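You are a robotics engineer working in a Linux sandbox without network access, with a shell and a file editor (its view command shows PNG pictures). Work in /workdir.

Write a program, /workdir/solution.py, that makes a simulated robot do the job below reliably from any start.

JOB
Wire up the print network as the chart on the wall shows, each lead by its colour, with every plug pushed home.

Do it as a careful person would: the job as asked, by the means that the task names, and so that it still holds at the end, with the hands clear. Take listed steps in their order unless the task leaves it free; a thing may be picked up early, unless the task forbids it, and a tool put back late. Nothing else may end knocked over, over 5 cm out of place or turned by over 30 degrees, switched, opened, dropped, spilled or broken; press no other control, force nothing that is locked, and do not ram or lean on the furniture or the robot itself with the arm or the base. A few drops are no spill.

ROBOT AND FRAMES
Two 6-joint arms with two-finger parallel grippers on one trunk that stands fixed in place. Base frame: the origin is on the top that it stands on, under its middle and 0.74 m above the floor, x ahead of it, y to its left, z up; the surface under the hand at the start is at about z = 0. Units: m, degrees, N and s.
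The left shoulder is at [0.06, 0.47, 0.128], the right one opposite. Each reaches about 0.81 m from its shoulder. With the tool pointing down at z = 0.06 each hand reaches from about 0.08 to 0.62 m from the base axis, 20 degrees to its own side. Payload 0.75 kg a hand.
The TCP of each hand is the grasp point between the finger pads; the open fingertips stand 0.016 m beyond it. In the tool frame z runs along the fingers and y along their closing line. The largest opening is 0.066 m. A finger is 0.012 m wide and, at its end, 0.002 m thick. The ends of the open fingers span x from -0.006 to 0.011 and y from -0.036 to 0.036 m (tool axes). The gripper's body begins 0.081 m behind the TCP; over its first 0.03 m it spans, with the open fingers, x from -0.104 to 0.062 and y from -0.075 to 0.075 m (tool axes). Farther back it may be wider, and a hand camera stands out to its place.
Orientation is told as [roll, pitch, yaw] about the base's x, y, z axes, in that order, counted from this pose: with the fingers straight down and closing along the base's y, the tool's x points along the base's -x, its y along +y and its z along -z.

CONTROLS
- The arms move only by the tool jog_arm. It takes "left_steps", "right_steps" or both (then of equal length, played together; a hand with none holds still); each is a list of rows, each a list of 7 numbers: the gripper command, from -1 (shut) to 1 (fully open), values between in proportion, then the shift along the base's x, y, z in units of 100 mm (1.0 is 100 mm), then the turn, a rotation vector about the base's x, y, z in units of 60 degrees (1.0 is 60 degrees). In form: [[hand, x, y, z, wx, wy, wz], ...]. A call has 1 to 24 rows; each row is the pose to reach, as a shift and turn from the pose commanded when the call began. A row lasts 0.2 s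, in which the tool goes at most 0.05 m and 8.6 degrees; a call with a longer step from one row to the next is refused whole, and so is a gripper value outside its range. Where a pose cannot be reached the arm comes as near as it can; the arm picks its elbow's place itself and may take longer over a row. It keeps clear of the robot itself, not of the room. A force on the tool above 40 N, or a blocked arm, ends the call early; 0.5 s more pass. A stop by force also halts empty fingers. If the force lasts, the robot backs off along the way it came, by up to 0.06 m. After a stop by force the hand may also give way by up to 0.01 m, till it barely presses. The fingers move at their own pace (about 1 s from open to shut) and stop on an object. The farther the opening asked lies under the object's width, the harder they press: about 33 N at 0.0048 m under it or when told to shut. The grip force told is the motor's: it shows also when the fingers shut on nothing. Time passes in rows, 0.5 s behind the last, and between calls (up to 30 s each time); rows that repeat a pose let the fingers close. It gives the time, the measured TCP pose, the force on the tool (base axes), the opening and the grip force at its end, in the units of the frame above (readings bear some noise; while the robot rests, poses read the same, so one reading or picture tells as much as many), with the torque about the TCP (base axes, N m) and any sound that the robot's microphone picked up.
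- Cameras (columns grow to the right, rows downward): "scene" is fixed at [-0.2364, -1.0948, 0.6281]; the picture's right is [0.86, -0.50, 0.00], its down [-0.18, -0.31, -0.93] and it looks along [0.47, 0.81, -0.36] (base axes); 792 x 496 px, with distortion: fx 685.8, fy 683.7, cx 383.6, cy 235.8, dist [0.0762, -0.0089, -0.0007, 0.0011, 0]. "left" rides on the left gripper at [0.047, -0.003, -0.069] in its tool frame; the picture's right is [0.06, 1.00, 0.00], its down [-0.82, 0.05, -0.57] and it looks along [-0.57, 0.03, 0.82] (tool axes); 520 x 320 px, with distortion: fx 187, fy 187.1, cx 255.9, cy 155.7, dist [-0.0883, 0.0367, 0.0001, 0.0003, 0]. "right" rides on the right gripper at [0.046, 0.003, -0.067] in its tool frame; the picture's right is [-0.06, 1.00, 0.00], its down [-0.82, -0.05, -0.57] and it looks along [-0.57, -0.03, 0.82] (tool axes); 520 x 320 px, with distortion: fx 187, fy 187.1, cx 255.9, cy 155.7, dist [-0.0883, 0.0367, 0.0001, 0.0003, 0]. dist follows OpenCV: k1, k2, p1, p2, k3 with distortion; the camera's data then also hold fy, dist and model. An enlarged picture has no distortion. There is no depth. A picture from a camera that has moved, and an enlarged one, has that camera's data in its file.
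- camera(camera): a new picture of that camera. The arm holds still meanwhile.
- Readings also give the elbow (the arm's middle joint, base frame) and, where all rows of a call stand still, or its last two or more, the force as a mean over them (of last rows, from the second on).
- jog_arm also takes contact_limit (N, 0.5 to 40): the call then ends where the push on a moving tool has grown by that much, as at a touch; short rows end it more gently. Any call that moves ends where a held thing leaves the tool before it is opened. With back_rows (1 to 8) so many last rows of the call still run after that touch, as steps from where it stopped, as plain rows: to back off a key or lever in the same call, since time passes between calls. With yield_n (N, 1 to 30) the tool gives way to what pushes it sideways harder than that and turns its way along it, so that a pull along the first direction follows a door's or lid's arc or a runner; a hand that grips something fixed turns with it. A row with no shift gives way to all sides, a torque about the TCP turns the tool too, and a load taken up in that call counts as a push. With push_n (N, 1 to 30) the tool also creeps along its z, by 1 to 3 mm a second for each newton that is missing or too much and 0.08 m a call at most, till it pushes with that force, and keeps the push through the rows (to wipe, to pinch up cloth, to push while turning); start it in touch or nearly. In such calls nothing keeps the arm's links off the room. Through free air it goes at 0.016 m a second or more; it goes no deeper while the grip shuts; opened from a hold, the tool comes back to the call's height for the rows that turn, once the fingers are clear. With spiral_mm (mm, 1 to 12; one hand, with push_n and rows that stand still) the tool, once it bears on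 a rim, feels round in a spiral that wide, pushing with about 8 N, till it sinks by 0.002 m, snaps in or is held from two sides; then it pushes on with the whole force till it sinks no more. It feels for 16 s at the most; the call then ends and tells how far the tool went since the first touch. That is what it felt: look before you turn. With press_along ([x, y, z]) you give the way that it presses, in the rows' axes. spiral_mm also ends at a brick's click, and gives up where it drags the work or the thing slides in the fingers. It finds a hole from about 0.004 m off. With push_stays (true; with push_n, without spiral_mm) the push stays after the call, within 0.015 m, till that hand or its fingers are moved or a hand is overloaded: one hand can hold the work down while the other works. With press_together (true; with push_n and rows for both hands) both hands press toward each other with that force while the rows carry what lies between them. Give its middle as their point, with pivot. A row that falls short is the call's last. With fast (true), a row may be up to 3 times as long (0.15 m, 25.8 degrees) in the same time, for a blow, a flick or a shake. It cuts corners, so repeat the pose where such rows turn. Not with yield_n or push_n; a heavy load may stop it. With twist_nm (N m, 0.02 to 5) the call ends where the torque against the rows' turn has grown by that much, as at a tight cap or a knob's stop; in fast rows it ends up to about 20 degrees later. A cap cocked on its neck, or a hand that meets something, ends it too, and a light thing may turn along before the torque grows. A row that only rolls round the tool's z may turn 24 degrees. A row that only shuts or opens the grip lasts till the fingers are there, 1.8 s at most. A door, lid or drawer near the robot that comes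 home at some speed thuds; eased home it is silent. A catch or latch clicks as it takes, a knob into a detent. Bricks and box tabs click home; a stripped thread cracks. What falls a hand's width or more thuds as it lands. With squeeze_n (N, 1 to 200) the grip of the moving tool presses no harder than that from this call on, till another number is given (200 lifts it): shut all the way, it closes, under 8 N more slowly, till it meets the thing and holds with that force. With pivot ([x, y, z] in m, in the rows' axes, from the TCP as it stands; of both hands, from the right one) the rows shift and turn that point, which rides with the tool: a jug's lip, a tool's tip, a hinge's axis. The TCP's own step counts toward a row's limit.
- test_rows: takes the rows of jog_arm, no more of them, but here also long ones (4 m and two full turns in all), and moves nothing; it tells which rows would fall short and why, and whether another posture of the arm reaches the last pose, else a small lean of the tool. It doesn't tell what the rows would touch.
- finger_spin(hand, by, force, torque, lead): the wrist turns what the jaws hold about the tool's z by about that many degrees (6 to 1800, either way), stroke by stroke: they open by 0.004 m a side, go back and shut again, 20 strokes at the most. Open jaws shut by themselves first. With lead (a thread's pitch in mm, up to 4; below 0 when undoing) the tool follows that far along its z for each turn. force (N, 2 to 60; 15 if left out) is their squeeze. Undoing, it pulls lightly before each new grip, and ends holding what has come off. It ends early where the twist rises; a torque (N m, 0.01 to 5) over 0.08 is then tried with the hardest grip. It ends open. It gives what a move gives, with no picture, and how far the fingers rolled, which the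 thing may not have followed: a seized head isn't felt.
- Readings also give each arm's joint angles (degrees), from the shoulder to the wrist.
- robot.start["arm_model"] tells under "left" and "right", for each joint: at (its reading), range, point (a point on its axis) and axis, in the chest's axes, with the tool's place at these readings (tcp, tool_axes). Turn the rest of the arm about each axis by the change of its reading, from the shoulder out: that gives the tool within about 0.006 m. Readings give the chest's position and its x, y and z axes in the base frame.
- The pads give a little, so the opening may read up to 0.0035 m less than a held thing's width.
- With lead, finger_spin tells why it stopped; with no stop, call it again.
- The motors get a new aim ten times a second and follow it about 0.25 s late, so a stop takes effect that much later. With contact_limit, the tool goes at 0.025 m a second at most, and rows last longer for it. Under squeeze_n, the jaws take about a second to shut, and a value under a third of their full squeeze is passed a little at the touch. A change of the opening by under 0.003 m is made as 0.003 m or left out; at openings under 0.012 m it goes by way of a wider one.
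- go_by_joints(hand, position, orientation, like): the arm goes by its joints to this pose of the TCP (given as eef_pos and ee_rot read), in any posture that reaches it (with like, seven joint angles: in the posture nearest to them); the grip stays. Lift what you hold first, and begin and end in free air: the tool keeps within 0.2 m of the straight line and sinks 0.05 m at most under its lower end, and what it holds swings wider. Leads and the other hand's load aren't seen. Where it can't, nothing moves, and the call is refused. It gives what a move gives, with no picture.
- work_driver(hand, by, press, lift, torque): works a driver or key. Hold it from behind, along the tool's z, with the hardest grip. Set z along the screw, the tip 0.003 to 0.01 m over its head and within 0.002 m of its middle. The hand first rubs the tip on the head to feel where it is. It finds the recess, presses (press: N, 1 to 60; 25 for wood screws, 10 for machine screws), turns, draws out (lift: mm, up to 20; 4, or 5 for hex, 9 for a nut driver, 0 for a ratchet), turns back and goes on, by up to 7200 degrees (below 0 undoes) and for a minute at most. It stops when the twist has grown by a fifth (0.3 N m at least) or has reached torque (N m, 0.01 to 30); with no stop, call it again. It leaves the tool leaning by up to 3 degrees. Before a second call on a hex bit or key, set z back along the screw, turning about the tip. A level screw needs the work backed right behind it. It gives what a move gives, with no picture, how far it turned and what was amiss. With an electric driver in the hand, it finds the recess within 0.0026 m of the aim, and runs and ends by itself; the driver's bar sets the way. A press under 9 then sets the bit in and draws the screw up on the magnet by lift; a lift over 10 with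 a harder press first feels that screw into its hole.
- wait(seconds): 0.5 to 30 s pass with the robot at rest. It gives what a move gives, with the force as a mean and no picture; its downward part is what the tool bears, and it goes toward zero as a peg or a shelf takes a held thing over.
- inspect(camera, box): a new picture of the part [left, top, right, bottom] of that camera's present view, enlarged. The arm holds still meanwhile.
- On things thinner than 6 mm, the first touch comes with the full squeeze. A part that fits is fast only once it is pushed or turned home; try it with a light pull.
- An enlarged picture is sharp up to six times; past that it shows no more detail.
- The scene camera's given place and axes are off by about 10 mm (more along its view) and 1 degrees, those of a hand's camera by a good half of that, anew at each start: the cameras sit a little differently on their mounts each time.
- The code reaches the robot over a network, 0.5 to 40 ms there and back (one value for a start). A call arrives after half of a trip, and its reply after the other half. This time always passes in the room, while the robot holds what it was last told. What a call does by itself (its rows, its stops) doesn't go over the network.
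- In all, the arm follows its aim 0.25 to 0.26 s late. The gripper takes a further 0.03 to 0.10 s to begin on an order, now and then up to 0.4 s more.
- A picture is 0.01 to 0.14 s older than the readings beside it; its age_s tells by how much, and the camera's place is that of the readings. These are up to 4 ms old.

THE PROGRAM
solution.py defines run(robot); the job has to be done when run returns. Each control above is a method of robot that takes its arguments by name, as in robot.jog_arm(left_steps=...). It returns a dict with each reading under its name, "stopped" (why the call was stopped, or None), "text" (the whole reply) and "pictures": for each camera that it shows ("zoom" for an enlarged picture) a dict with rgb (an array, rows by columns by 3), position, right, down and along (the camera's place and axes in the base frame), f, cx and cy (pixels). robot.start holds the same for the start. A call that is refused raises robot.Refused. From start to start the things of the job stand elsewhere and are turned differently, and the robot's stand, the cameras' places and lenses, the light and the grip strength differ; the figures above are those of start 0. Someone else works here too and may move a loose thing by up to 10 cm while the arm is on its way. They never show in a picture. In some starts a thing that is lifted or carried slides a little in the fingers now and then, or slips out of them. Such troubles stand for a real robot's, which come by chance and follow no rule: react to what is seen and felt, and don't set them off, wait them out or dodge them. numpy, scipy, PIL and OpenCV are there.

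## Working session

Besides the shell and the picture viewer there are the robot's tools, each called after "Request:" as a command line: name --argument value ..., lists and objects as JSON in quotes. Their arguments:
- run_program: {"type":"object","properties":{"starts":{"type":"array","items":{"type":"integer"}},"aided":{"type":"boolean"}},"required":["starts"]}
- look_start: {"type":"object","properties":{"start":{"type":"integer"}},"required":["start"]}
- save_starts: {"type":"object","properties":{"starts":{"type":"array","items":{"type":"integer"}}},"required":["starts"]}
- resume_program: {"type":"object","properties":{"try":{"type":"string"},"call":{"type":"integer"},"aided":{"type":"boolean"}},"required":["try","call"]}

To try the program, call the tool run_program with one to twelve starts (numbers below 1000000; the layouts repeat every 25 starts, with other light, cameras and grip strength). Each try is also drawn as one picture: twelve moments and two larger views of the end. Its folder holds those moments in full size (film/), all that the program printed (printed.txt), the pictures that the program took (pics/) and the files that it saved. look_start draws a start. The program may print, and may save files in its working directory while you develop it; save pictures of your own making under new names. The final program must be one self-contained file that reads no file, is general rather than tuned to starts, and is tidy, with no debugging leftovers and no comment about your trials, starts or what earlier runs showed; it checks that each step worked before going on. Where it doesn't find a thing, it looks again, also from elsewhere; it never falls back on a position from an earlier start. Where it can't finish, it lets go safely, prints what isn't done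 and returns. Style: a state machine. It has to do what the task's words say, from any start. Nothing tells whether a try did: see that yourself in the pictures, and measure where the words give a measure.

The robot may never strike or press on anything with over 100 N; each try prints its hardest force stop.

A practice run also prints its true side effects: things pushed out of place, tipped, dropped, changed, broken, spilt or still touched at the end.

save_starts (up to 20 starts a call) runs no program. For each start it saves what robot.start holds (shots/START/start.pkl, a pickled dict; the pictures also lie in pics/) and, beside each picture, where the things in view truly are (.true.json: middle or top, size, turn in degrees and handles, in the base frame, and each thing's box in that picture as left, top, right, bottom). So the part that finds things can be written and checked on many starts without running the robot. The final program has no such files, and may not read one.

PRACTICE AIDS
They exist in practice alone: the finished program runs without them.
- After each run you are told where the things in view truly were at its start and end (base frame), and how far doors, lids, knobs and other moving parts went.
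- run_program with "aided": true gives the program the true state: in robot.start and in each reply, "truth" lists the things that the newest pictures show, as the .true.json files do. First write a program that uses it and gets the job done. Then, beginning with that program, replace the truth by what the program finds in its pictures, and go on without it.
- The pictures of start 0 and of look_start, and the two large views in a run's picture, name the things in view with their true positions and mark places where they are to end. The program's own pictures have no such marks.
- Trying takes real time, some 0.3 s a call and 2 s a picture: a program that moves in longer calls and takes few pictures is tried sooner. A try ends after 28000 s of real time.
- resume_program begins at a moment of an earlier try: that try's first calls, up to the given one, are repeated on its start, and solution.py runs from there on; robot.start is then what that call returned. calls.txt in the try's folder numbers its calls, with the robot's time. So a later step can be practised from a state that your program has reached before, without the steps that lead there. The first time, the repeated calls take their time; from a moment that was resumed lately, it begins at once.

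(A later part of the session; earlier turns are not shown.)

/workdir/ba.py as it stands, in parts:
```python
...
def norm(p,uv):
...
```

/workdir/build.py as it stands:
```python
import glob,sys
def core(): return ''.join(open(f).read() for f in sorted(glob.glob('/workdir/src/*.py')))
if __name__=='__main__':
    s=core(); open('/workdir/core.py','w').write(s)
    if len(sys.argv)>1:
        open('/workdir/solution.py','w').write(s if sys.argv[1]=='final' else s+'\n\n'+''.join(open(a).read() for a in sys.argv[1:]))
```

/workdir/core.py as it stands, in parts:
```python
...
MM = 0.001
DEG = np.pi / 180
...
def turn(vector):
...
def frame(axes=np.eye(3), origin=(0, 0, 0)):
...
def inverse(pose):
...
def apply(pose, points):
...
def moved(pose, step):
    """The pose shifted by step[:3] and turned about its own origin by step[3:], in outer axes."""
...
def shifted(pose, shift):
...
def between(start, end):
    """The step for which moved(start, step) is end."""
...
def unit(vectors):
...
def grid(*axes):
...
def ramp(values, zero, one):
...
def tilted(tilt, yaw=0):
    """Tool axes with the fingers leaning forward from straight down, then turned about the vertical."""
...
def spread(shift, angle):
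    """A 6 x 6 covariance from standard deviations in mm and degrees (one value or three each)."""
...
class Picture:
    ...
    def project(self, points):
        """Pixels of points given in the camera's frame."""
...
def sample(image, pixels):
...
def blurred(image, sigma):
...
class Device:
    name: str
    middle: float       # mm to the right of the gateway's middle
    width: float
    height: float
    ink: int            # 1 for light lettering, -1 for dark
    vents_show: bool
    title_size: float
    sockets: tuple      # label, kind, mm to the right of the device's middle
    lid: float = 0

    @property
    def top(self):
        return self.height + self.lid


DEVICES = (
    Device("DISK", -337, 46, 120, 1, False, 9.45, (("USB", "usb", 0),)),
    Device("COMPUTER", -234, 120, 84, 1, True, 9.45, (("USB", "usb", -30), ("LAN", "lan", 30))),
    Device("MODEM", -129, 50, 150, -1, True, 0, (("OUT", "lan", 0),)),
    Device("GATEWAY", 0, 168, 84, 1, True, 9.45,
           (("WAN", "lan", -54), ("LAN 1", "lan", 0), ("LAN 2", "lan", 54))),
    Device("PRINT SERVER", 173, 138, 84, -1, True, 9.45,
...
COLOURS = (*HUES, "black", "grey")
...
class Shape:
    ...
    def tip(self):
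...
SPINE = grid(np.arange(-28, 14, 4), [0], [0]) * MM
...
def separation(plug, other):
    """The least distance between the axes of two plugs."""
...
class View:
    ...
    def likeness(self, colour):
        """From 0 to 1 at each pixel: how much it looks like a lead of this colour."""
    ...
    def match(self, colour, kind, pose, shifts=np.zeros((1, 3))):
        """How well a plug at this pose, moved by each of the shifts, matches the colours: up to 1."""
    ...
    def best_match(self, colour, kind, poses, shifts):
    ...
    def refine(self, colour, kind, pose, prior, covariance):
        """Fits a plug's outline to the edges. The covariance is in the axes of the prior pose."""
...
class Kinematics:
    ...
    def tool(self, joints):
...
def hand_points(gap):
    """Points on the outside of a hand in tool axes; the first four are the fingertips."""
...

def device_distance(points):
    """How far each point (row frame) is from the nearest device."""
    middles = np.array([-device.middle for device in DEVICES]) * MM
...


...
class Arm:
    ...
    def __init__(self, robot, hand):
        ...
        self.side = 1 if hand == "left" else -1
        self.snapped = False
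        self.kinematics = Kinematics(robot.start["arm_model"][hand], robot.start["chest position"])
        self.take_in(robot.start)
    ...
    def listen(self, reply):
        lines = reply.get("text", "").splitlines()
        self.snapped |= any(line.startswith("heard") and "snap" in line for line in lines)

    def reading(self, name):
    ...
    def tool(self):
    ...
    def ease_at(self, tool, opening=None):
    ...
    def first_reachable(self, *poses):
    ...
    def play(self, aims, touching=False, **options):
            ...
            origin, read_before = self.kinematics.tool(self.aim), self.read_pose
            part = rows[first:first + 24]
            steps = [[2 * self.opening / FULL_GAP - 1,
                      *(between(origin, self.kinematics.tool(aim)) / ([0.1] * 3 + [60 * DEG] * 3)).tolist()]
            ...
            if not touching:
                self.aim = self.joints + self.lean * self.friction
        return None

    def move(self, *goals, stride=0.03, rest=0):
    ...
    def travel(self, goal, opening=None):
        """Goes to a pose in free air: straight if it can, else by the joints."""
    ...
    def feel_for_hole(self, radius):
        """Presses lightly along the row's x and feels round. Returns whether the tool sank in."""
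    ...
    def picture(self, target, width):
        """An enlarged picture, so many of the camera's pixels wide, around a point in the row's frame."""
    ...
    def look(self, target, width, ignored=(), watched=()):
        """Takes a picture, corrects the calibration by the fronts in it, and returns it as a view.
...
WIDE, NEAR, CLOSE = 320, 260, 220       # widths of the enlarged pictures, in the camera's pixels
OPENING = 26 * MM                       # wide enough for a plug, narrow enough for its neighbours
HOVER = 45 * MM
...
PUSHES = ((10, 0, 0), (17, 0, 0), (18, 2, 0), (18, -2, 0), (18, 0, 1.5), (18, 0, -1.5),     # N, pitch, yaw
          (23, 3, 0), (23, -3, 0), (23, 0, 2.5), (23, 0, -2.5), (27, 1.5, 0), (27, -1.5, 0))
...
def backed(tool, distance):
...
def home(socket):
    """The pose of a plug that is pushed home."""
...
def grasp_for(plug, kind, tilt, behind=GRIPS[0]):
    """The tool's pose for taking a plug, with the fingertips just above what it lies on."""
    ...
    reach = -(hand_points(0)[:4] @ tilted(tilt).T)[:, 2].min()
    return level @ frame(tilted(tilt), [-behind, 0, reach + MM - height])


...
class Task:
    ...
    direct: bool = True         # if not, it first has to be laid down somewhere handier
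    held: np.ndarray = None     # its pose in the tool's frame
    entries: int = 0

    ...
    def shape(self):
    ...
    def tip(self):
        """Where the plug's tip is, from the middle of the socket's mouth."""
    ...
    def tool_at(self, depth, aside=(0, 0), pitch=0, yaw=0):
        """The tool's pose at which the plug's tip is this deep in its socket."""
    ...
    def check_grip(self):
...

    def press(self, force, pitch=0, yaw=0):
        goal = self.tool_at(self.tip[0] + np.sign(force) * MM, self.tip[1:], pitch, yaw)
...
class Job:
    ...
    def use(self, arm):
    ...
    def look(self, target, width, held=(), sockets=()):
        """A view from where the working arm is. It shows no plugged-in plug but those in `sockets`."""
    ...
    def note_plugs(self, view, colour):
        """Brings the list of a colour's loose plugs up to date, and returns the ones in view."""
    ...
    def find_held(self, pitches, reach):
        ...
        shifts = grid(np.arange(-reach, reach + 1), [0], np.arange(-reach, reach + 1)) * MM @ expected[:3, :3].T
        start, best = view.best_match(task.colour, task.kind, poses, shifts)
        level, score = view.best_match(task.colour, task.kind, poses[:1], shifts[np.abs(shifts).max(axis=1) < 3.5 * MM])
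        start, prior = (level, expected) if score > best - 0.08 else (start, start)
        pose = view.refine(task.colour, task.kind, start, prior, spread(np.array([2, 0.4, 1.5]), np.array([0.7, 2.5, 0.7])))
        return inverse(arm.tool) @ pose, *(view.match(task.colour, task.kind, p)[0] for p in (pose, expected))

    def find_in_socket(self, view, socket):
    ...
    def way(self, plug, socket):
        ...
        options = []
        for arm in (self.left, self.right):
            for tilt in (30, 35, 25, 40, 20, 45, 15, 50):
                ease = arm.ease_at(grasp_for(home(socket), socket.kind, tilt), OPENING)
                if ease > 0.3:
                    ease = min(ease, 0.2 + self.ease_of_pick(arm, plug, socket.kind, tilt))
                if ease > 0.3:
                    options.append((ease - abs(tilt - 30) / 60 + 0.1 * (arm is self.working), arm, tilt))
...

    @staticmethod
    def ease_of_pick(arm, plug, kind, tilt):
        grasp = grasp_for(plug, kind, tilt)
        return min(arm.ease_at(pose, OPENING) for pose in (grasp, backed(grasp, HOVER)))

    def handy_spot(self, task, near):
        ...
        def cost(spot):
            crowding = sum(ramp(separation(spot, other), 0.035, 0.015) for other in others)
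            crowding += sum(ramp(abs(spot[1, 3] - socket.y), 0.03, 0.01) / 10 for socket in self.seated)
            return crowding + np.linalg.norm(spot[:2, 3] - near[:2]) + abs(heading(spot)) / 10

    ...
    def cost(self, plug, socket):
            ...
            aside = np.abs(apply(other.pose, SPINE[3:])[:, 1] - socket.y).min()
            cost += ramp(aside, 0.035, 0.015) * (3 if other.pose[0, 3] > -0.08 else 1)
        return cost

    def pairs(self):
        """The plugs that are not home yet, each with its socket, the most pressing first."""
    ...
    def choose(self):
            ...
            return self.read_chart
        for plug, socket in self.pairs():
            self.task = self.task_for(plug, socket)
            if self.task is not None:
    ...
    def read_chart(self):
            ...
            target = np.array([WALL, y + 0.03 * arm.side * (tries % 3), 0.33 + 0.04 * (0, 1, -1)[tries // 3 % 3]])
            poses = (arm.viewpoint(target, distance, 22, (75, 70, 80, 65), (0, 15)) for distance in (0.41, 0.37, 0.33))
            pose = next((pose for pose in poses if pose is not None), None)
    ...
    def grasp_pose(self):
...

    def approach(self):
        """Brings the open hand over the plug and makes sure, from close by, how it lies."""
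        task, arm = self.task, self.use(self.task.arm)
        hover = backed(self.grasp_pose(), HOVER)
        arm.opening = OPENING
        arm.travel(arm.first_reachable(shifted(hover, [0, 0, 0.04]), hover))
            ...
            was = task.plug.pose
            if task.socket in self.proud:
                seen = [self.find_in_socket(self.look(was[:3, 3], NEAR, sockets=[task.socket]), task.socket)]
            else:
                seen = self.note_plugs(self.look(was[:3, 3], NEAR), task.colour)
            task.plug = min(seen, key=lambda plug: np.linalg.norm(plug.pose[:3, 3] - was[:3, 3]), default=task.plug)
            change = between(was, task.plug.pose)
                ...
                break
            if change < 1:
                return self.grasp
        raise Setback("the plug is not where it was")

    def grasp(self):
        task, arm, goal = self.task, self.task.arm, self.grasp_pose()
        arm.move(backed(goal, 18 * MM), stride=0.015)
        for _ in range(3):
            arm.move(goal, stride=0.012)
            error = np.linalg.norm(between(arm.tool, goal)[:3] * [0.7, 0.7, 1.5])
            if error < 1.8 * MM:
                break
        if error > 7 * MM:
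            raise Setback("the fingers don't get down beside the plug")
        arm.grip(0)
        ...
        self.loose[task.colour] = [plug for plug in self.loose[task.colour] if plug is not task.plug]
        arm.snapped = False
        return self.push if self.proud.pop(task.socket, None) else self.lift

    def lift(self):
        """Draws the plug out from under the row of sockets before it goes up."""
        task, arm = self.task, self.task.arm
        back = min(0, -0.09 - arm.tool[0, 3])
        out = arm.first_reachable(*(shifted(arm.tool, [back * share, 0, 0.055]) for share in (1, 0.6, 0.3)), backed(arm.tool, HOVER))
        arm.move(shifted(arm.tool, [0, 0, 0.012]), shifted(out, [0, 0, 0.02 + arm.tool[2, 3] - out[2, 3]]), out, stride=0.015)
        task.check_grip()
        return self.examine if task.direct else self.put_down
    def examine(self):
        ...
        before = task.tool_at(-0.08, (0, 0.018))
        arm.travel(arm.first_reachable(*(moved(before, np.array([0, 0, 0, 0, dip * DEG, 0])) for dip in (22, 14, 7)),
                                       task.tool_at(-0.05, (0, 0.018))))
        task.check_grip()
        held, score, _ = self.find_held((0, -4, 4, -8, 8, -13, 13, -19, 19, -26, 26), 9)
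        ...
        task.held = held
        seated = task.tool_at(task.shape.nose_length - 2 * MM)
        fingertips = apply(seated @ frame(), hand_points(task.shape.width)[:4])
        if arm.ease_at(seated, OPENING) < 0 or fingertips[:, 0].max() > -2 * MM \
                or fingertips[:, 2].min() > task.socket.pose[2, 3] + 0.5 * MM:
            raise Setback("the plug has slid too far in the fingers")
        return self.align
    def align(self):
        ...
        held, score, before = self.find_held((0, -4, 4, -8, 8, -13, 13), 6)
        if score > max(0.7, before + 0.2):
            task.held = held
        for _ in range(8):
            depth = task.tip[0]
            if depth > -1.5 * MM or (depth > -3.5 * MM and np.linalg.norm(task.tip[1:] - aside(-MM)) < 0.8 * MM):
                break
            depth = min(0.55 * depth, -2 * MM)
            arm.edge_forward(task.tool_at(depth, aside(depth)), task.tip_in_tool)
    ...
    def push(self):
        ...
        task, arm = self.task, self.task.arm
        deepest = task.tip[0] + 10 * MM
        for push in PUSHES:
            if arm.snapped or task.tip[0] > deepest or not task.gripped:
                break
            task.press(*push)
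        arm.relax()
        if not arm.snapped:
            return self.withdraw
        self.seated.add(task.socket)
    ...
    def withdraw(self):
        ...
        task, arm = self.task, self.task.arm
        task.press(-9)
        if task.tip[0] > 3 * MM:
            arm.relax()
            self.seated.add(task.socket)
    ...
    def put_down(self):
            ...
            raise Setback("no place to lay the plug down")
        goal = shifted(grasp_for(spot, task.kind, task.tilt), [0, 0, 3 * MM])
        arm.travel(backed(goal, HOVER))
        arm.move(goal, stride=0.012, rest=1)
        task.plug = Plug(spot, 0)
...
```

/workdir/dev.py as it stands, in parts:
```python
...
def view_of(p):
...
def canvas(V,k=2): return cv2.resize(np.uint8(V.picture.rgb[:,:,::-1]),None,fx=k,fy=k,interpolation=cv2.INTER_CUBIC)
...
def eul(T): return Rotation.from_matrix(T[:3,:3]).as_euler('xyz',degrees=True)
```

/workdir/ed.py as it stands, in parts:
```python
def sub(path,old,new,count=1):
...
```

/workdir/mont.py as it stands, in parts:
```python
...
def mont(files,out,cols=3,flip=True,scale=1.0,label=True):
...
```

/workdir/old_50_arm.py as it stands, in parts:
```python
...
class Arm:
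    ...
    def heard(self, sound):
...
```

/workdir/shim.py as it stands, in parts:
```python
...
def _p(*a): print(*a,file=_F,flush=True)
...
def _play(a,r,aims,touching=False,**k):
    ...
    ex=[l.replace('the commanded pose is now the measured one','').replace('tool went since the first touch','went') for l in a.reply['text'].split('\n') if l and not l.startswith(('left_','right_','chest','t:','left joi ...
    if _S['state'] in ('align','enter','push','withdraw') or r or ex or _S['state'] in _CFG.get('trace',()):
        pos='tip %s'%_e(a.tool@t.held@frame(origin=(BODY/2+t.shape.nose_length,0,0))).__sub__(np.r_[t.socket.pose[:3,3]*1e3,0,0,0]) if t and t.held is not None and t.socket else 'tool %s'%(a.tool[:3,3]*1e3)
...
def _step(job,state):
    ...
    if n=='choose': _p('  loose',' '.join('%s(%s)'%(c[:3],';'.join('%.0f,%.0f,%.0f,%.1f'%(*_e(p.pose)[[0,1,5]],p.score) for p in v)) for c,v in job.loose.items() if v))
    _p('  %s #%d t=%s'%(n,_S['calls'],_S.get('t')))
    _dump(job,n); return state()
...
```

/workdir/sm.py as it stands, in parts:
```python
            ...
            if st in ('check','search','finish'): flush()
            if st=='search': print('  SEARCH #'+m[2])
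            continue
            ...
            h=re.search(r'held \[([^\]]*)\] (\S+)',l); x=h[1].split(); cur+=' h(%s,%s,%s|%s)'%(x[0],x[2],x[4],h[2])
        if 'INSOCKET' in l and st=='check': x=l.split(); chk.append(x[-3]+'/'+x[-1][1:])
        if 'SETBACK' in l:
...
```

View /workdir/v/a.png

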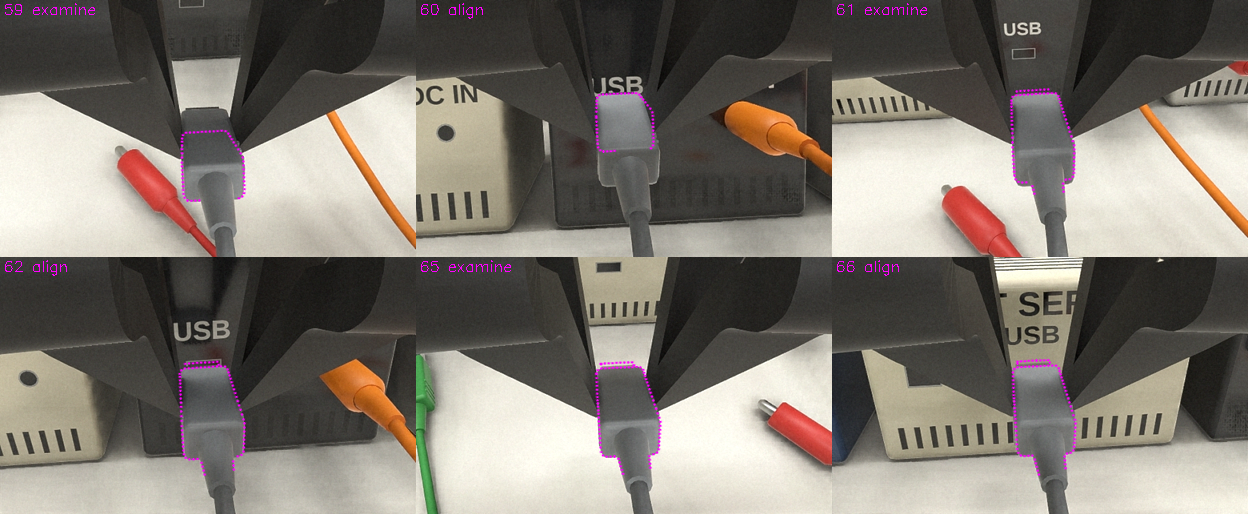

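```bash
cd /workdir && sed -n 40,80p dev.py; cat > x3.py <<'E'
from dev import *
from mont import mont
import glob
S=[]
for f in sorted(glob.glob('runs/02[3-9]*/pics.pkl')):
    L,_=pickle.load(open(f,'rb'))
    for i,p in enumerate(L):
        t=p.get('task')
        if t and t['colour']=='grey' and p['tag'] in('examine','align') and t['held'] is not None: S.append((f.split('/')[1],i,p))
print(len(S),[(a,i,p['tag']) for a,i,p in S]); pickle.dump(S,open('grey.pkl','wb'))
E
python3 x3.py
```

```text
    print(t,'t=%.1f'%r['t'],T[:3,3]*1e3,'F',r[h+'_force'],'gap',r[h+'_finger_gap'],r[h+'_grasp_force'],r['stopped'] or '',[l for l in r['text'].split('\n') if not l.startswith(('left_','right_','chest','t:','left joints','right joints'))])
def save(**kw): pickle.dump((LOG,kw),open('pics.pkl','wb'))
def settle(arm,G,n=4,tol=0.4*MM,**kw):
    for i in range(n):
        arm.move(G,**kw); e=between(arm.tool,G); print('   err',e*U)
        if np.linalg.norm(e[:3])<tol and np.linalg.norm(e[3:])<0.4*DEG: break
def revive(robot,hand,cal,lean,opening):
    a=Arm.__new__(Arm); a.robot,a.hand=robot,hand; a.side=1 if hand=='left' else -1
    a.kinematics=cal.kinematics; a.calibration=cal; a.take_in(robot.start); a.aim=a.joints+lean*FRICTION; a.opening=opening; a.home_joints=a.joints
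    return a
def raw(a,rows,**kw):
    g=2*a.opening/FULL_GAP-1
    a.take_in(a.robot.jog_arm(**{a.hand+'_steps':[[g,*map(float,np.array(r)/U/([.1]*3+[60*DEG]*3))] for r in rows]},**kw))
def truth(a,name):
    for t in a.reply.get('truth') or []:
        if name in t['name']: print('   ',t['name'],t['centre'],t.get('yaw'),t.get('tilt'))
KP=np.array([68,230,260,50,90,10.])
def sounds(a): return [l for l in a.reply['text'].split('\n') if not l.startswith(('left_','right_','chest','t:','left joints','right joints'))]
KIND=dict(red='dc',orange='dc',yellow='lan',green='lan',blue='lan',black='usb',grey='usb')
def view_of(p):
    P=Picture(p); return View(P,p['cam'],finger_mask(P,p['gap'],p['tic']))
def canvas(V,k=2): return cv2.resize(np.uint8(V.picture.rgb[:,:,::-1]),None,fx=k,fy=k,interpolation=cv2.INTER_CUBIC)
def draw(im,V,kind,pose,k=2,col=(255,0,255),nose=True):
    sh=SHAPES[kind]
    for parts,cov in (((sh.body,BOOT),(CORD,)),((sh.nose,),(sh.body,)))[:1+nose]:
        pts,_=silhouette(V.picture,V.to_camera@pose,parts,cov,1.2*MM)
        for u in V.picture.project(pts): cv2.circle(im,np.int32((u*k+k/2-.5)*16),10,col,-1,cv2.LINE_AA,4)
def eul(T): return Rotation.from_matrix(T[:3,:3]).as_euler('xyz',degrees=True)
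12 [('024_start0', 59, 'align'), ('024_start0', 64, 'align'), ('029_start0', 59, 'examine'), ('029_start0', 60, 'align'), ('029_start0', 61, 'examine'), ('029_start0', 62, 'align'), ('029_start0', 65, 'examine'), ('029_start0', 66, 'align'), ('029_start7', 45, 'examine'), ('029_start7', 46, 'align'), ('029_start7', 57, 'examine'), ('029_start7', 58, 'align')]
```

```bash
cd /workdir && cat > x3.py <<'E'
from dev import *
from mont import mont
S=pickle.load(open('grey.pkl','rb')); ims=[]
for a,i,p in S[2:10]:
    V=view_of(p); red,green,blue=np.moveaxis(V.relative,2,0); level=V.relative.mean(axis=2)
    sat=np.ptp(V.relative,axis=2)/(V.relative.max(axis=2)+.1)
    tint=blurred((blue-(red+green)/2)/(level+0.1),0.8)
    new=ramp(tint,0.012,0.04)*ramp(level,0.16,0.24)*ramp(level,1.02,0.95)*ramp(sat,0.24,0.16)
    f=lambda m:cv2.cvtColor(np.uint8(np.clip(m,0,1)*255),8)
    w=V.picture.size[0]; c=slice(w//2-75,w//2+75)
    ims.append(np.hstack([x[::-1,::-1][:,c] for x in (np.uint8(V.picture.rgb[:,:,::-1]),f(V.likeness('grey')),f(new),f(tint*5+.5))]))
mont(ims,'v/a.png',2,flip=False)
E
python3 x3.py
```

```text
(no output)
```

View /workdir/v/a.png

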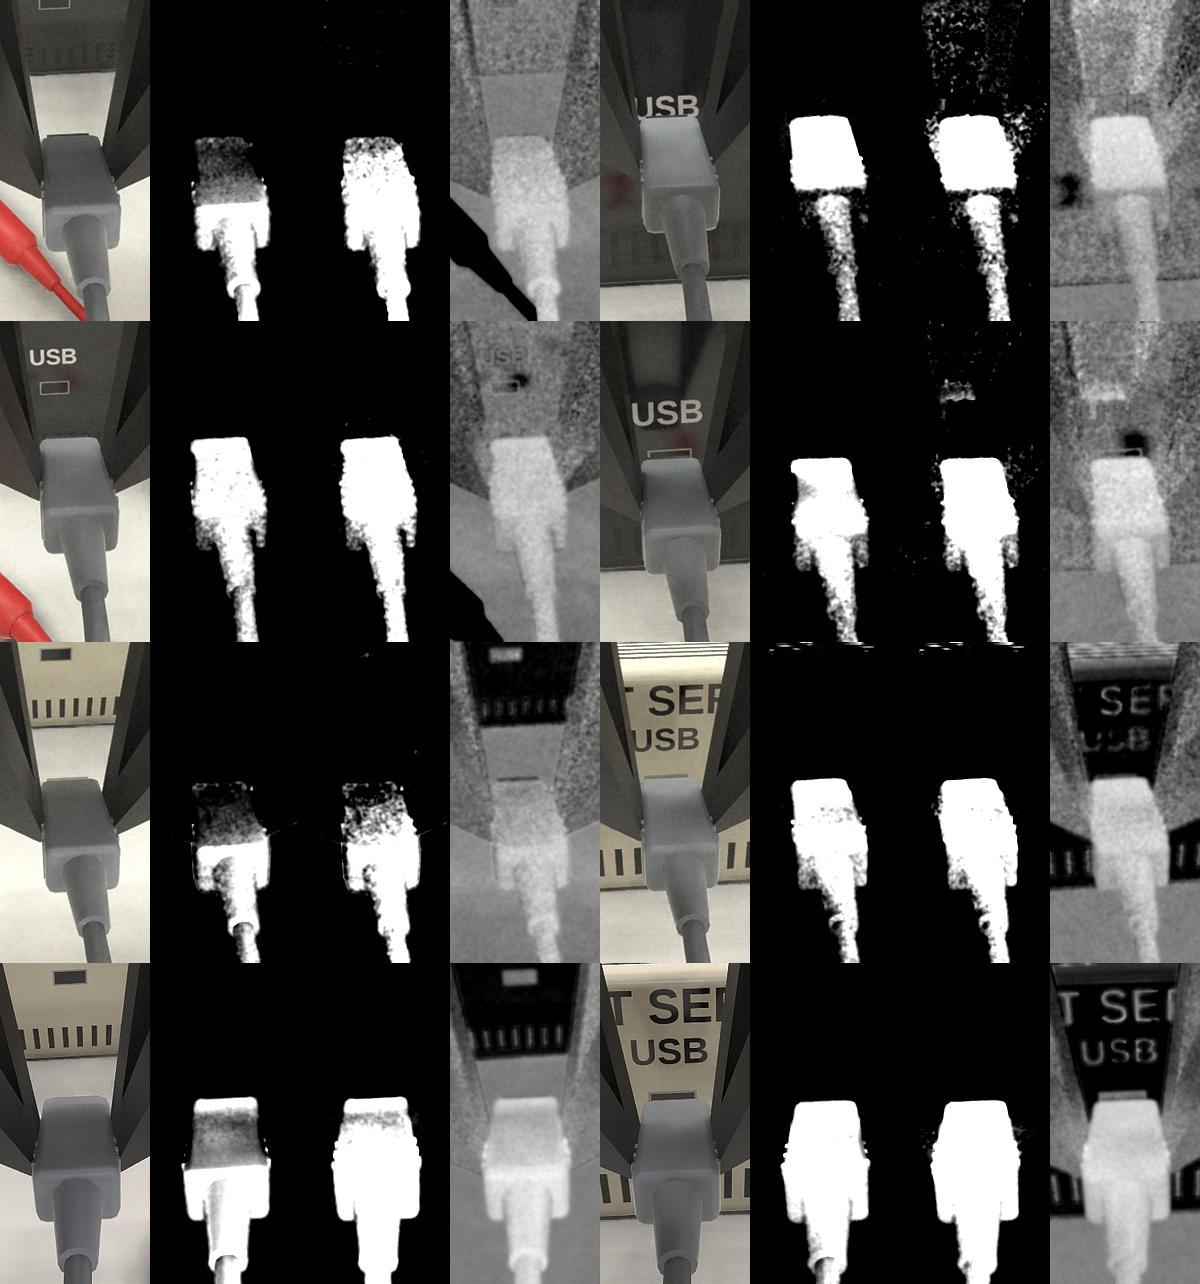

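```bash
cd /workdir && cat ed.py && cp -r src src_029 && cat > e1.py <<'E'
from ed import sub
sub('P','''            else:
                tint = blurred(''','''            elif colour == "shaded grey":       # between the fingers its tint fades, but no other lead is near
                likeness = np.maximum(self.likeness("grey"),
                                      self.table * ramp(level, 0.75, 0.55) * ramp(saturation, 0.24, 0.16))
            else:
                tint = blurred(''')
sub('P','''    def shows_plug(self, pose):''','''    def clutter(self, points):
        """From 0 to 1: how much of any lead shows at these points (row frame) over the table."""
        leads = np.max([self.likeness(colour) for colour in COLOURS], axis=0) * self.table
        return sample(leads, self.picture.project(apply(self.to_camera, points))[None]).mean()

    def shows_plug(self, pose):''')
E
python3 e1.py && python3 build.py && cat > x3.py <<'E'
from dev import *
from mont import mont
S=pickle.load(open('grey.pkl','rb')); ims=[]
for a,i,p in S[2:]:
  V=view_of(p); t=p['task']; expected=p['tool']@t['held']; im=canvas(V,0.8)
  for col,bgr in (('grey',(0,255,0)),('shaded grey',(255,0,255))):
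    pitches,reach=((0, -4, 4, -8, 8, -13, 13, -19, 19, -26, 26), 9) if p['tag']=='examine' else ((0, -4, 4, -8, 8, -13, 13), 6)
    poses = [expected @ frame(turn([0, pitch * DEG, 0])) for pitch in pitches]
    shifts = grid(np.arange(-reach, reach + 1), [0], np.arange(-reach, reach + 1)) * MM @ expected[:3, :3].T
    start, best = V.best_match(col, 'usb', poses, shifts)
    level, score = V.best_match(col, 'usb', poses[:1], shifts[np.abs(shifts).max(axis=1) < 3.5 * MM])
    start, prior = (level, expected) if score > best - 0.08 else (start, start)
    pose = V.refine(col, 'usb', start, prior, spread(np.array([2, 0.4, 1.5]), np.array([0.7, 2.5, 0.7])))
    h=frame(tilted(30))@inverse(p['tool'])@pose
    print(a,i,p['tag'],col,h[:3,3]*1e3,eul(h),'%.2f %.2f'%(V.match(col,'usb',pose)[0],V.match(col,'usb',expected)[0]))
E
python3 x3.py
```

```text
def sub(path,old,new,count=1):
    path='/workdir/'+{'A':'src/50_arm.py','J':'src/70_job.py','P':'src/40_plugs.py','C':'src/45_chart.py','S':'shim.py','R':'src/30_row.py','G':'src/10_geom.py','F':'src/35_fingers.py'}.get(path,path)
    s=open(path).read(); assert old in s,(path,old); open(path,'w').write(s.replace(old,new,count))
029_start0 59 examine grey [ -1.06  -0.06 -16.4 ] [-0.73 18.76 -1.06] 0.59 0.58
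029_start0 59 examine shaded grey [  0.59  -0.15 -13.21] [-0.01 -3.64  0.04] 0.99 0.96
029_start0 60 align grey [  9.08  -0.26 -12.86] [-0.39 18.17 -1.17] 0.68 0.15
029_start0 60 align shaded grey [  9.08  -0.26 -12.86] [-0.39 18.17 -1.17] 0.68 0.15
029_start0 61 examine grey [  0.4    0.1  -12.59] [-1.12  1.58 -0.6 ] 0.80 0.37
029_start0 61 examine shaded grey [ -0.57   0.14 -12.58] [-0.66 -0.85 -0.33] 1.00 0.72
029_start0 62 align grey [ -0.99   0.15 -12.14] [-1.05  0.07 -0.33] 0.73 0.79
029_start0 62 align shaded grey [ -0.96   0.13 -12.24] [-0.87 -0.34 -0.32] 0.74 0.80
029_start0 65 examine grey [  1.78  -0.05 -13.83] [ 0.56 -0.32  0.47] 0.48 0.47
029_start0 65 examine shaded grey [  1.72  -0.15 -13.64] [-0.18 -1.7  -0.05] 1.00 0.99
029_start0 66 align grey [  3.05  -0.3  -14.75] [ 0.17 -2.1   0.28] 0.80 0.79
029_start0 66 align shaded grey [  2.48  -0.18 -14.44] [ 0.26 -2.03  0.26] 0.82 0.85
029_start7 45 examine grey [  4.03   0.03 -12.19] [ 0.05 -1.01 -0.81] 0.82 0.86
029_start7 45 examine shaded grey [  3.87   0.06 -12.12] [-0.15 -1.08 -0.92] 0.99 1.00
029_start7 46 align grey [  4.78   0.05 -12.71] [-0.12 -1.64 -0.81] 0.97 0.94
029_start7 46 align shaded grey [  4.69   0.05 -12.65] [-0.15 -1.61 -0.91] 0.99 0.95
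029_start7 57 examine grey [  3.22   0.13 -12.93] [-0.07 -2.2  -0.47] 0.77 0.73
029_start7 57 examine shaded grey [  2.8    0.08 -12.59] [ 0.16 -2.08 -0.61] 0.96 0.97
029_start7 58 align grey [  2.35   0.06 -12.26] [-0.12 -0.32 -0.52] 0.95 0.95
029_start7 58 align shaded grey [  2.21   0.06 -12.2 ] [-0.06 -0.37 -0.62] 0.94 0.98
```

```bash
cd /workdir && cat > e2.py <<'E'
from ed import sub
sub('A','''        self.snapped = False
        self.kinematics = Kinematics(''','''        self.heard = set()
        self.kinematics = Kinematics(''')
sub('A','''        lines = reply.get("text", "").splitlines()
        self.snapped |= any(line.startswith("heard") and "snap" in line for line in lines)
''','''        """Notes the snap of a plug that goes home and the pop of one that comes out."""
        lines = [line for line in reply.get("text", "").splitlines() if line.startswith("heard")]
        self.heard |= {sound for sound in ("snap", "pop") for line in lines if sound in line}
''')
sub('A','''            part = rows[first:first + 24]
''','''            part, lean = rows[first:first + 24], self.lean
            for step in np.diff([self.aim, *part], axis=0):
                lean = np.clip(lean + step / self.friction, -1, 1)
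''')
sub('A','''                self.aim = self.joints + self.lean * self.friction
''','''                self.aim = self.joints + lean * self.friction
''')
sub('A','''def device_distance(points):''','''def finger_distance(tool, gap, points):
    """About how far the nearest of the points is from the wedge that the two fingers span."""
    x, y, z = apply(inverse(tool), points).T
    back = np.maximum(16 * MM - z, 0)
    beyond = [z - 16 * MM, np.abs(y) - gap / 2 - 0.62 * back, -3 * MM - back / 3 - x, x - 7.5 * MM - back / 6]
    return np.max(beyond, axis=0).min()


def device_distance(points):''')
sub('J','''reach + MM - height])
''','''reach + 2.2 * MM - height])


def crowding(tool, sockets):
    """From 0 to 1: how much the plugs in these sockets are in the way of the open fingers."""
    distances = [finger_distance(tool, OPENING, apply(home(socket), SPINE - [15 * MM, 0, 0])) for socket in sockets]
    return ramp(min(distances, default=1), 12 * MM, 0)
''')
sub('J','''    held: np.ndarray = None     # its pose in the tool's frame
''','''    run_up: float = 0           # how far behind it the fingers come down
    held: np.ndarray = None     # its pose in the tool's frame
''')
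sub('J','''    @property
    def tip_in_tool(self):''','''    @property
    def snapped(self):
        return "snap" in self.arm.heard

    @property
    def backward(self):
        """The level direction from the plug, as it was last seen, toward its cord."""
        return -unit(self.plug.pose[:3, 0] * [1, 1, 0])

    @property
    def tip_in_tool(self):''')
sub('J','''    def press(self, force, pitch=0, yaw=0):''','''    def is_well_held(self):
        """Whether the fingers have the middle of the plug's body, so that a push won't turn it in them."""
        fingertips = apply(inverse(self.held), hand_points(0)[:4])
        pitch = np.arcsin((tilted(self.tilt) @ self.held[:3, 0])[2])
        return -7 * MM < fingertips[:, 0].mean() < 10 * MM and fingertips[:, 2].min() < 0 and abs(pitch) < 14 * DEG

    def press(self, force, pitch=0, yaw=0):''')
sub('J','''        start, best = view.best_match(task.colour, task.kind, poses, shifts)
        level, score = view.best_match(task.colour, task.kind, poses[:1], shifts[np.abs(shifts).max(axis=1) < 3.5 * MM])
        start, prior = (level, expected) if score > best - 0.08 else (start, start)
        pose = view.refine(task.colour, task.kind, start, prior, spread(np.array([2, 0.4, 1.5]), np.array([0.7, 2.5, 0.7])))
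        return inverse(arm.tool) @ pose, *(view.match(task.colour, task.kind, p)[0] for p in (pose, expected))
''','''        lead = task.colour.replace("grey", "shaded grey"), task.kind
        start, best = view.best_match(*lead, poses, shifts)
        near, score = view.best_match(*lead, poses[:1], shifts[np.abs(shifts).max(axis=1) < 3.5 * MM])
        start, prior = (near, expected) if score > best - 0.08 else (start, start)
        pose = view.refine(*lead, start, prior, spread(np.array([2, 0.4, 1.5]), np.array([0.7, 2.5, 0.7])))
        return inverse(arm.tool) @ pose, view.match(*lead, pose)[0], view.match(*lead, expected)[0]
''')
sub('J','''                ease = arm.ease_at(grasp_for(home(socket), socket.kind, tilt), OPENING)
                if ease > 0.3:
''','''                end = grasp_for(home(socket), socket.kind, tilt)
                ease = arm.ease_at(end, OPENING)
                if ease > 0.3:
                    ease = min(ease, 0.3 + arm.ease_at(shifted(end, [-0.05, 0, 0.02]), OPENING))
                if ease > 0.3:
''')
sub('J','''    @staticmethod
    def ease_of_pick(arm, plug, kind, tilt):
        grasp = grasp_for(plug, kind, tilt)
        return min(arm.ease_at(pose, OPENING) for pose in (grasp, backed(grasp, HOVER)))
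''','''    def ease_of_pick(self, arm, plug, kind, tilt):
        grasp = grasp_for(plug, kind, tilt)
        return min(1 - 0.8 * crowding(grasp, self.seated),
                   *(arm.ease_at(pose, OPENING) for pose in (grasp, backed(grasp, HOVER))))
''')
sub('J','''            crowding = sum(ramp(separation(spot, other), 0.035, 0.015) for other in others)
            crowding += sum(ramp(abs(spot[1, 3] - socket.y), 0.03, 0.01) / 10 for socket in self.seated)
            return crowding + np''','''            taken = sum(ramp(separation(spot, other), 0.035, 0.015) for other in others)
            taken += sum(ramp(abs(spot[1, 3] - socket.y), 0.03, 0.01) / 10 for socket in self.seated)
            return taken + np''')
sub('J','''            cost += ramp(aside, 0.035, 0.015) * (3 if other.pose[0, 3] > -0.08 else 1)
''','''            cost += ramp(aside, 0.035, 0.015) + 3 * crowding(grasp_for(other.pose, socket.kind, 30), [socket])
''')
sub('J','''        for plug, socket in self.pairs():
            self.task = self.task_for''','''        for arm in (self.left, self.right):
            if "pop" in arm.heard and self.seated - self.checked:
                return self.check
            arm.heard.clear()
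        for plug, socket in self.pairs():
            self.task = self.task_for''')
sub('J','''(75, 70, 80, 65), (0, 15)) for''','''(75, 70, 65, 60, 55), (0, 15)) for''')
sub('J','''        task, arm = self.task, self.use(self.task.arm)
        hover =''','''        task, arm = self.task, self.use(self.task.arm)
        self.checked.clear()
        hover =''')
sub('J','''            if task.socket in self.proud:
                seen = [self.find_in_socket(self.look(was[:3, 3], NEAR, sockets=[task.socket]), task.socket)]
            else:
                seen = self.note_plugs(self.look(was[:3, 3], NEAR), task.colour)
''','''            view = self.look(was[:3, 3], NEAR, sockets={task.socket} & {*self.proud})
            if task.socket in self.proud:
                seen = [self.find_in_socket(view, task.socket)]
            else:
                seen = self.note_plugs(view, task.colour)
                task.run_up = self.run_up(view)
''')
sub('J','''                seen = self.note_plugs(view, task.colour)
                task.run_up = self.run_up(view)
''','''                seen = self.note_plugs(view, task.colour)
''')
sub('J','''            if change < 1:
                return self.grasp
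''','''            if change < 1:
                task.run_up = 0 if task.socket in self.proud else self.run_up(view)
                return self.grasp
''')
sub('J','''    def approach(self):''','''    def run_up(self, view):
        """How far behind the plug the fingers come down so as not to land on a cord."""
        fingers = grid([-5, 2, 9], [-15, -12, 12, 15], [0, 8, 16]) * MM

        def cost(distance):
            landing = shifted(self.grasp_pose(), self.task.backward * distance)
            return view.clutter(apply(landing, fingers)) + 2 * distance \\
                + (self.task.arm.ease_at(backed(landing, HOVER / 2)) < 0.1)

        return min((0, 0.012, 0.024, 0.036), key=cost)

    def approach(self):''')
sub('J','''        arm.move(backed(goal, 18 * MM), stride=0.015)
        for _ in range(3):
            arm.move(goal, stride=0.012)
            error = np.linalg.norm(between(arm.tool, goal)[:3] * [0.7, 0.7, 1.5])
            if error < 1.8 * MM:
                break
        if error > 7 * MM:
''','''        landing = shifted(goal, task.backward * task.run_up)
        arm.move(backed(landing, 18 * MM), stride=0.015, rest=1)
        if task.run_up:
            arm.move(landing, stride=0.012, rest=1)
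        for _ in range(3):
            arm.move(goal, stride=0.012, rest=1)
            error = np.linalg.norm(between(arm.tool, goal)[:3] / [3.5 * MM, 3.5 * MM, 1.8 * MM])
            if error < 1:
                break
        if error > 3:
''')
sub('J','''        arm.snapped = False
        return self.push if self.proud''','''        return self.push if self.proud''')
sub('J','''        """Draws the plug out from under the row of sockets before it goes up."""
        task, arm = self.task, self.task.arm
        back = min(0, -0.09 - arm.tool[0, 3])
        out = arm.first_reachable(*(shifted(arm.tool, [back * share, 0, 0.055]) for share in (1, 0.6, 0.3)), backed(arm.tool, HOVER))
        arm.move(shifted(arm.tool, [0, 0, 0.012]), shifted(out, [0, 0, 0.02 + arm.tool[2, 3] - out[2, 3]]), out, stride=0.015)
''','''        """Draws the plug back from under cords and plugged-in plugs before it goes up."""
        task, arm = self.task, self.task.arm
        start = arm.tool
        back = task.backward * np.clip(start[0, 3] + 0.09, 0.035, 0.07)
        high = arm.first_reachable(*(shifted(start, back * share + [0, 0, 0.055]) for share in (1, 0.6, 0.3)),
                                   backed(start, HOVER))
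        low = shifted(high, [0, 0, start[2, 3] + 0.01 - high[2, 3]])
        arm.move(shifted(start, [0, 0, 0.006]), low, high, stride=0.015)
''')
sub('J','''        arm.travel(arm.first_reachable(*(moved(before, np.array([0, 0, 0, 0, dip * DEG, 0])) for dip in (22, 14, 7)),
                                       task.tool_at(-0.05, (0, 0.018))))
''','''        dipped = [moved(before, np.array([0, 0, 0, 0, dip * DEG, 0])) for dip in (22, 29, 36, 14, 7)]
        arm.travel(arm.first_reachable(*dipped, task.tool_at(-0.05, (0, 0.018))))
''')
sub('J','''        seated = task.tool_at(task.shape.nose_length - 2 * MM)
        fingertips = apply(seated @ frame(), hand_points(task.shape.width)[:4])
        if arm.ease_at(seated, OPENING) < 0 or fingertips[:, 0].max() > -2 * MM \\
                or fingertips[:, 2].min() > task.socket.pose[2, 3] + 0.5 * MM:
''','''        if not task.is_well_held() or arm.ease_at(task.tool_at(task.shape.nose_length), OPENING) < 0:
''')
sub('J','''        if score > max(0.7, before + 0.2):
''','''        if score > max(0.7, before + 0.2) and not task.entries:
''')
sub('J','''        arm.snapped = False
        sank = arm.feel_for_hole(4 if task.entries else 3)
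        task.check_grip()
        return self.push if sank or arm.snapped or task.tip[0] > 3 * MM else self.withdraw
''','''        arm.heard.discard("snap")
        sank = arm.feel_for_hole(4 if task.entries else 3)
        task.check_grip()
        entered = (sank or task.tip[0] > 3 * MM) and np.linalg.norm(task.tip[1:]) < 6 * MM
        return self.push if entered or task.snapped else self.withdraw
''')
sub('J','''        deepest = task.tip[0] + 10 * MM
        for push in PUSHES:
            if arm.snapped or task.tip[0] > deepest or not task.gripped:
                break
''','''        start = task.tip
        for push in PUSHES:
            slid = np.abs(task.tip - start) > np.array([11, 4.5, 4.5]) * MM
            if task.snapped or slid.any() or not task.gripped:
                break
''')
sub('J','''        if not arm.snapped:
''','''        if not task.snapped:
''')
sub('J','''        task.press(-9)
        if task.tip[0] > 3 * MM:
''','''        depth = task.tip[0]
        task.press(-9)
        if task.tip[0] > max(3 * MM, depth - 4 * MM):
''')
sub('J','''        goal = shifted(grasp_for(spot, task.kind, task.tilt), [0, 0, 3 * MM])
        arm.travel(backed(goal, HOVER))
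''','''        level = spot @ inverse(task.held)
        lowest = apply(level, hand_points(0)[:4])[:, 2].min()
        goals = shifted(level, [0, 0, max(2 * MM, 4 * MM - lowest)]), shifted(grasp_for(spot, task.kind, task.tilt), [0, 0, 2 * MM])
        goal = backed(arm.first_reachable(*(backed(goal, HOVER) for goal in goals)), -HOVER)
        arm.travel(backed(goal, HOVER))
''')
sub('S',"_p('  %s #%d t=%s'%(n,_S['calls'],_S.get('t')))","_p('  %s #%d t=%s'%(n,_S['calls'],_S.get('t')),*(['RUNUP %.0f'%(t.run_up*1e3)] if n=='grasp' and t.run_up else []))")
sub('S',"    if _S['state'] in ('align',","    if _S['state']=='grasp' and not r: _p('    #%d err'%_S['calls'],between(_S['job'].grasp_pose(),a.tool)[:3]*1e3,'F',a.reading('force'),'gap %.1f'%(a.gap*1e3),' '.join(ex)[:200]); return\n    if _S['state'] in ('align',")
sub('sm.py',"x[-1][1:]","x[-1].replace('0.','.')")
sub('sm.py',"            if st=='search':","            if 'RUNUP' in l: cur+=' RU'+l.split()[-1]\n            if st=='search':")
E
python3 e2.py && python3 build.py shim.py && grep -n "snapped" src/*.py shim.py | head -20; cat cfg.json
```

```text
src/70_job.py:74:    def snapped(self):
src/70_job.py:495:        return self.push if entered or task.snapped else self.withdraw
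src/70_job.py:503:            if task.snapped or slid.any() or not task.gripped:
src/70_job.py:507:        if not task.snapped:
{}
```

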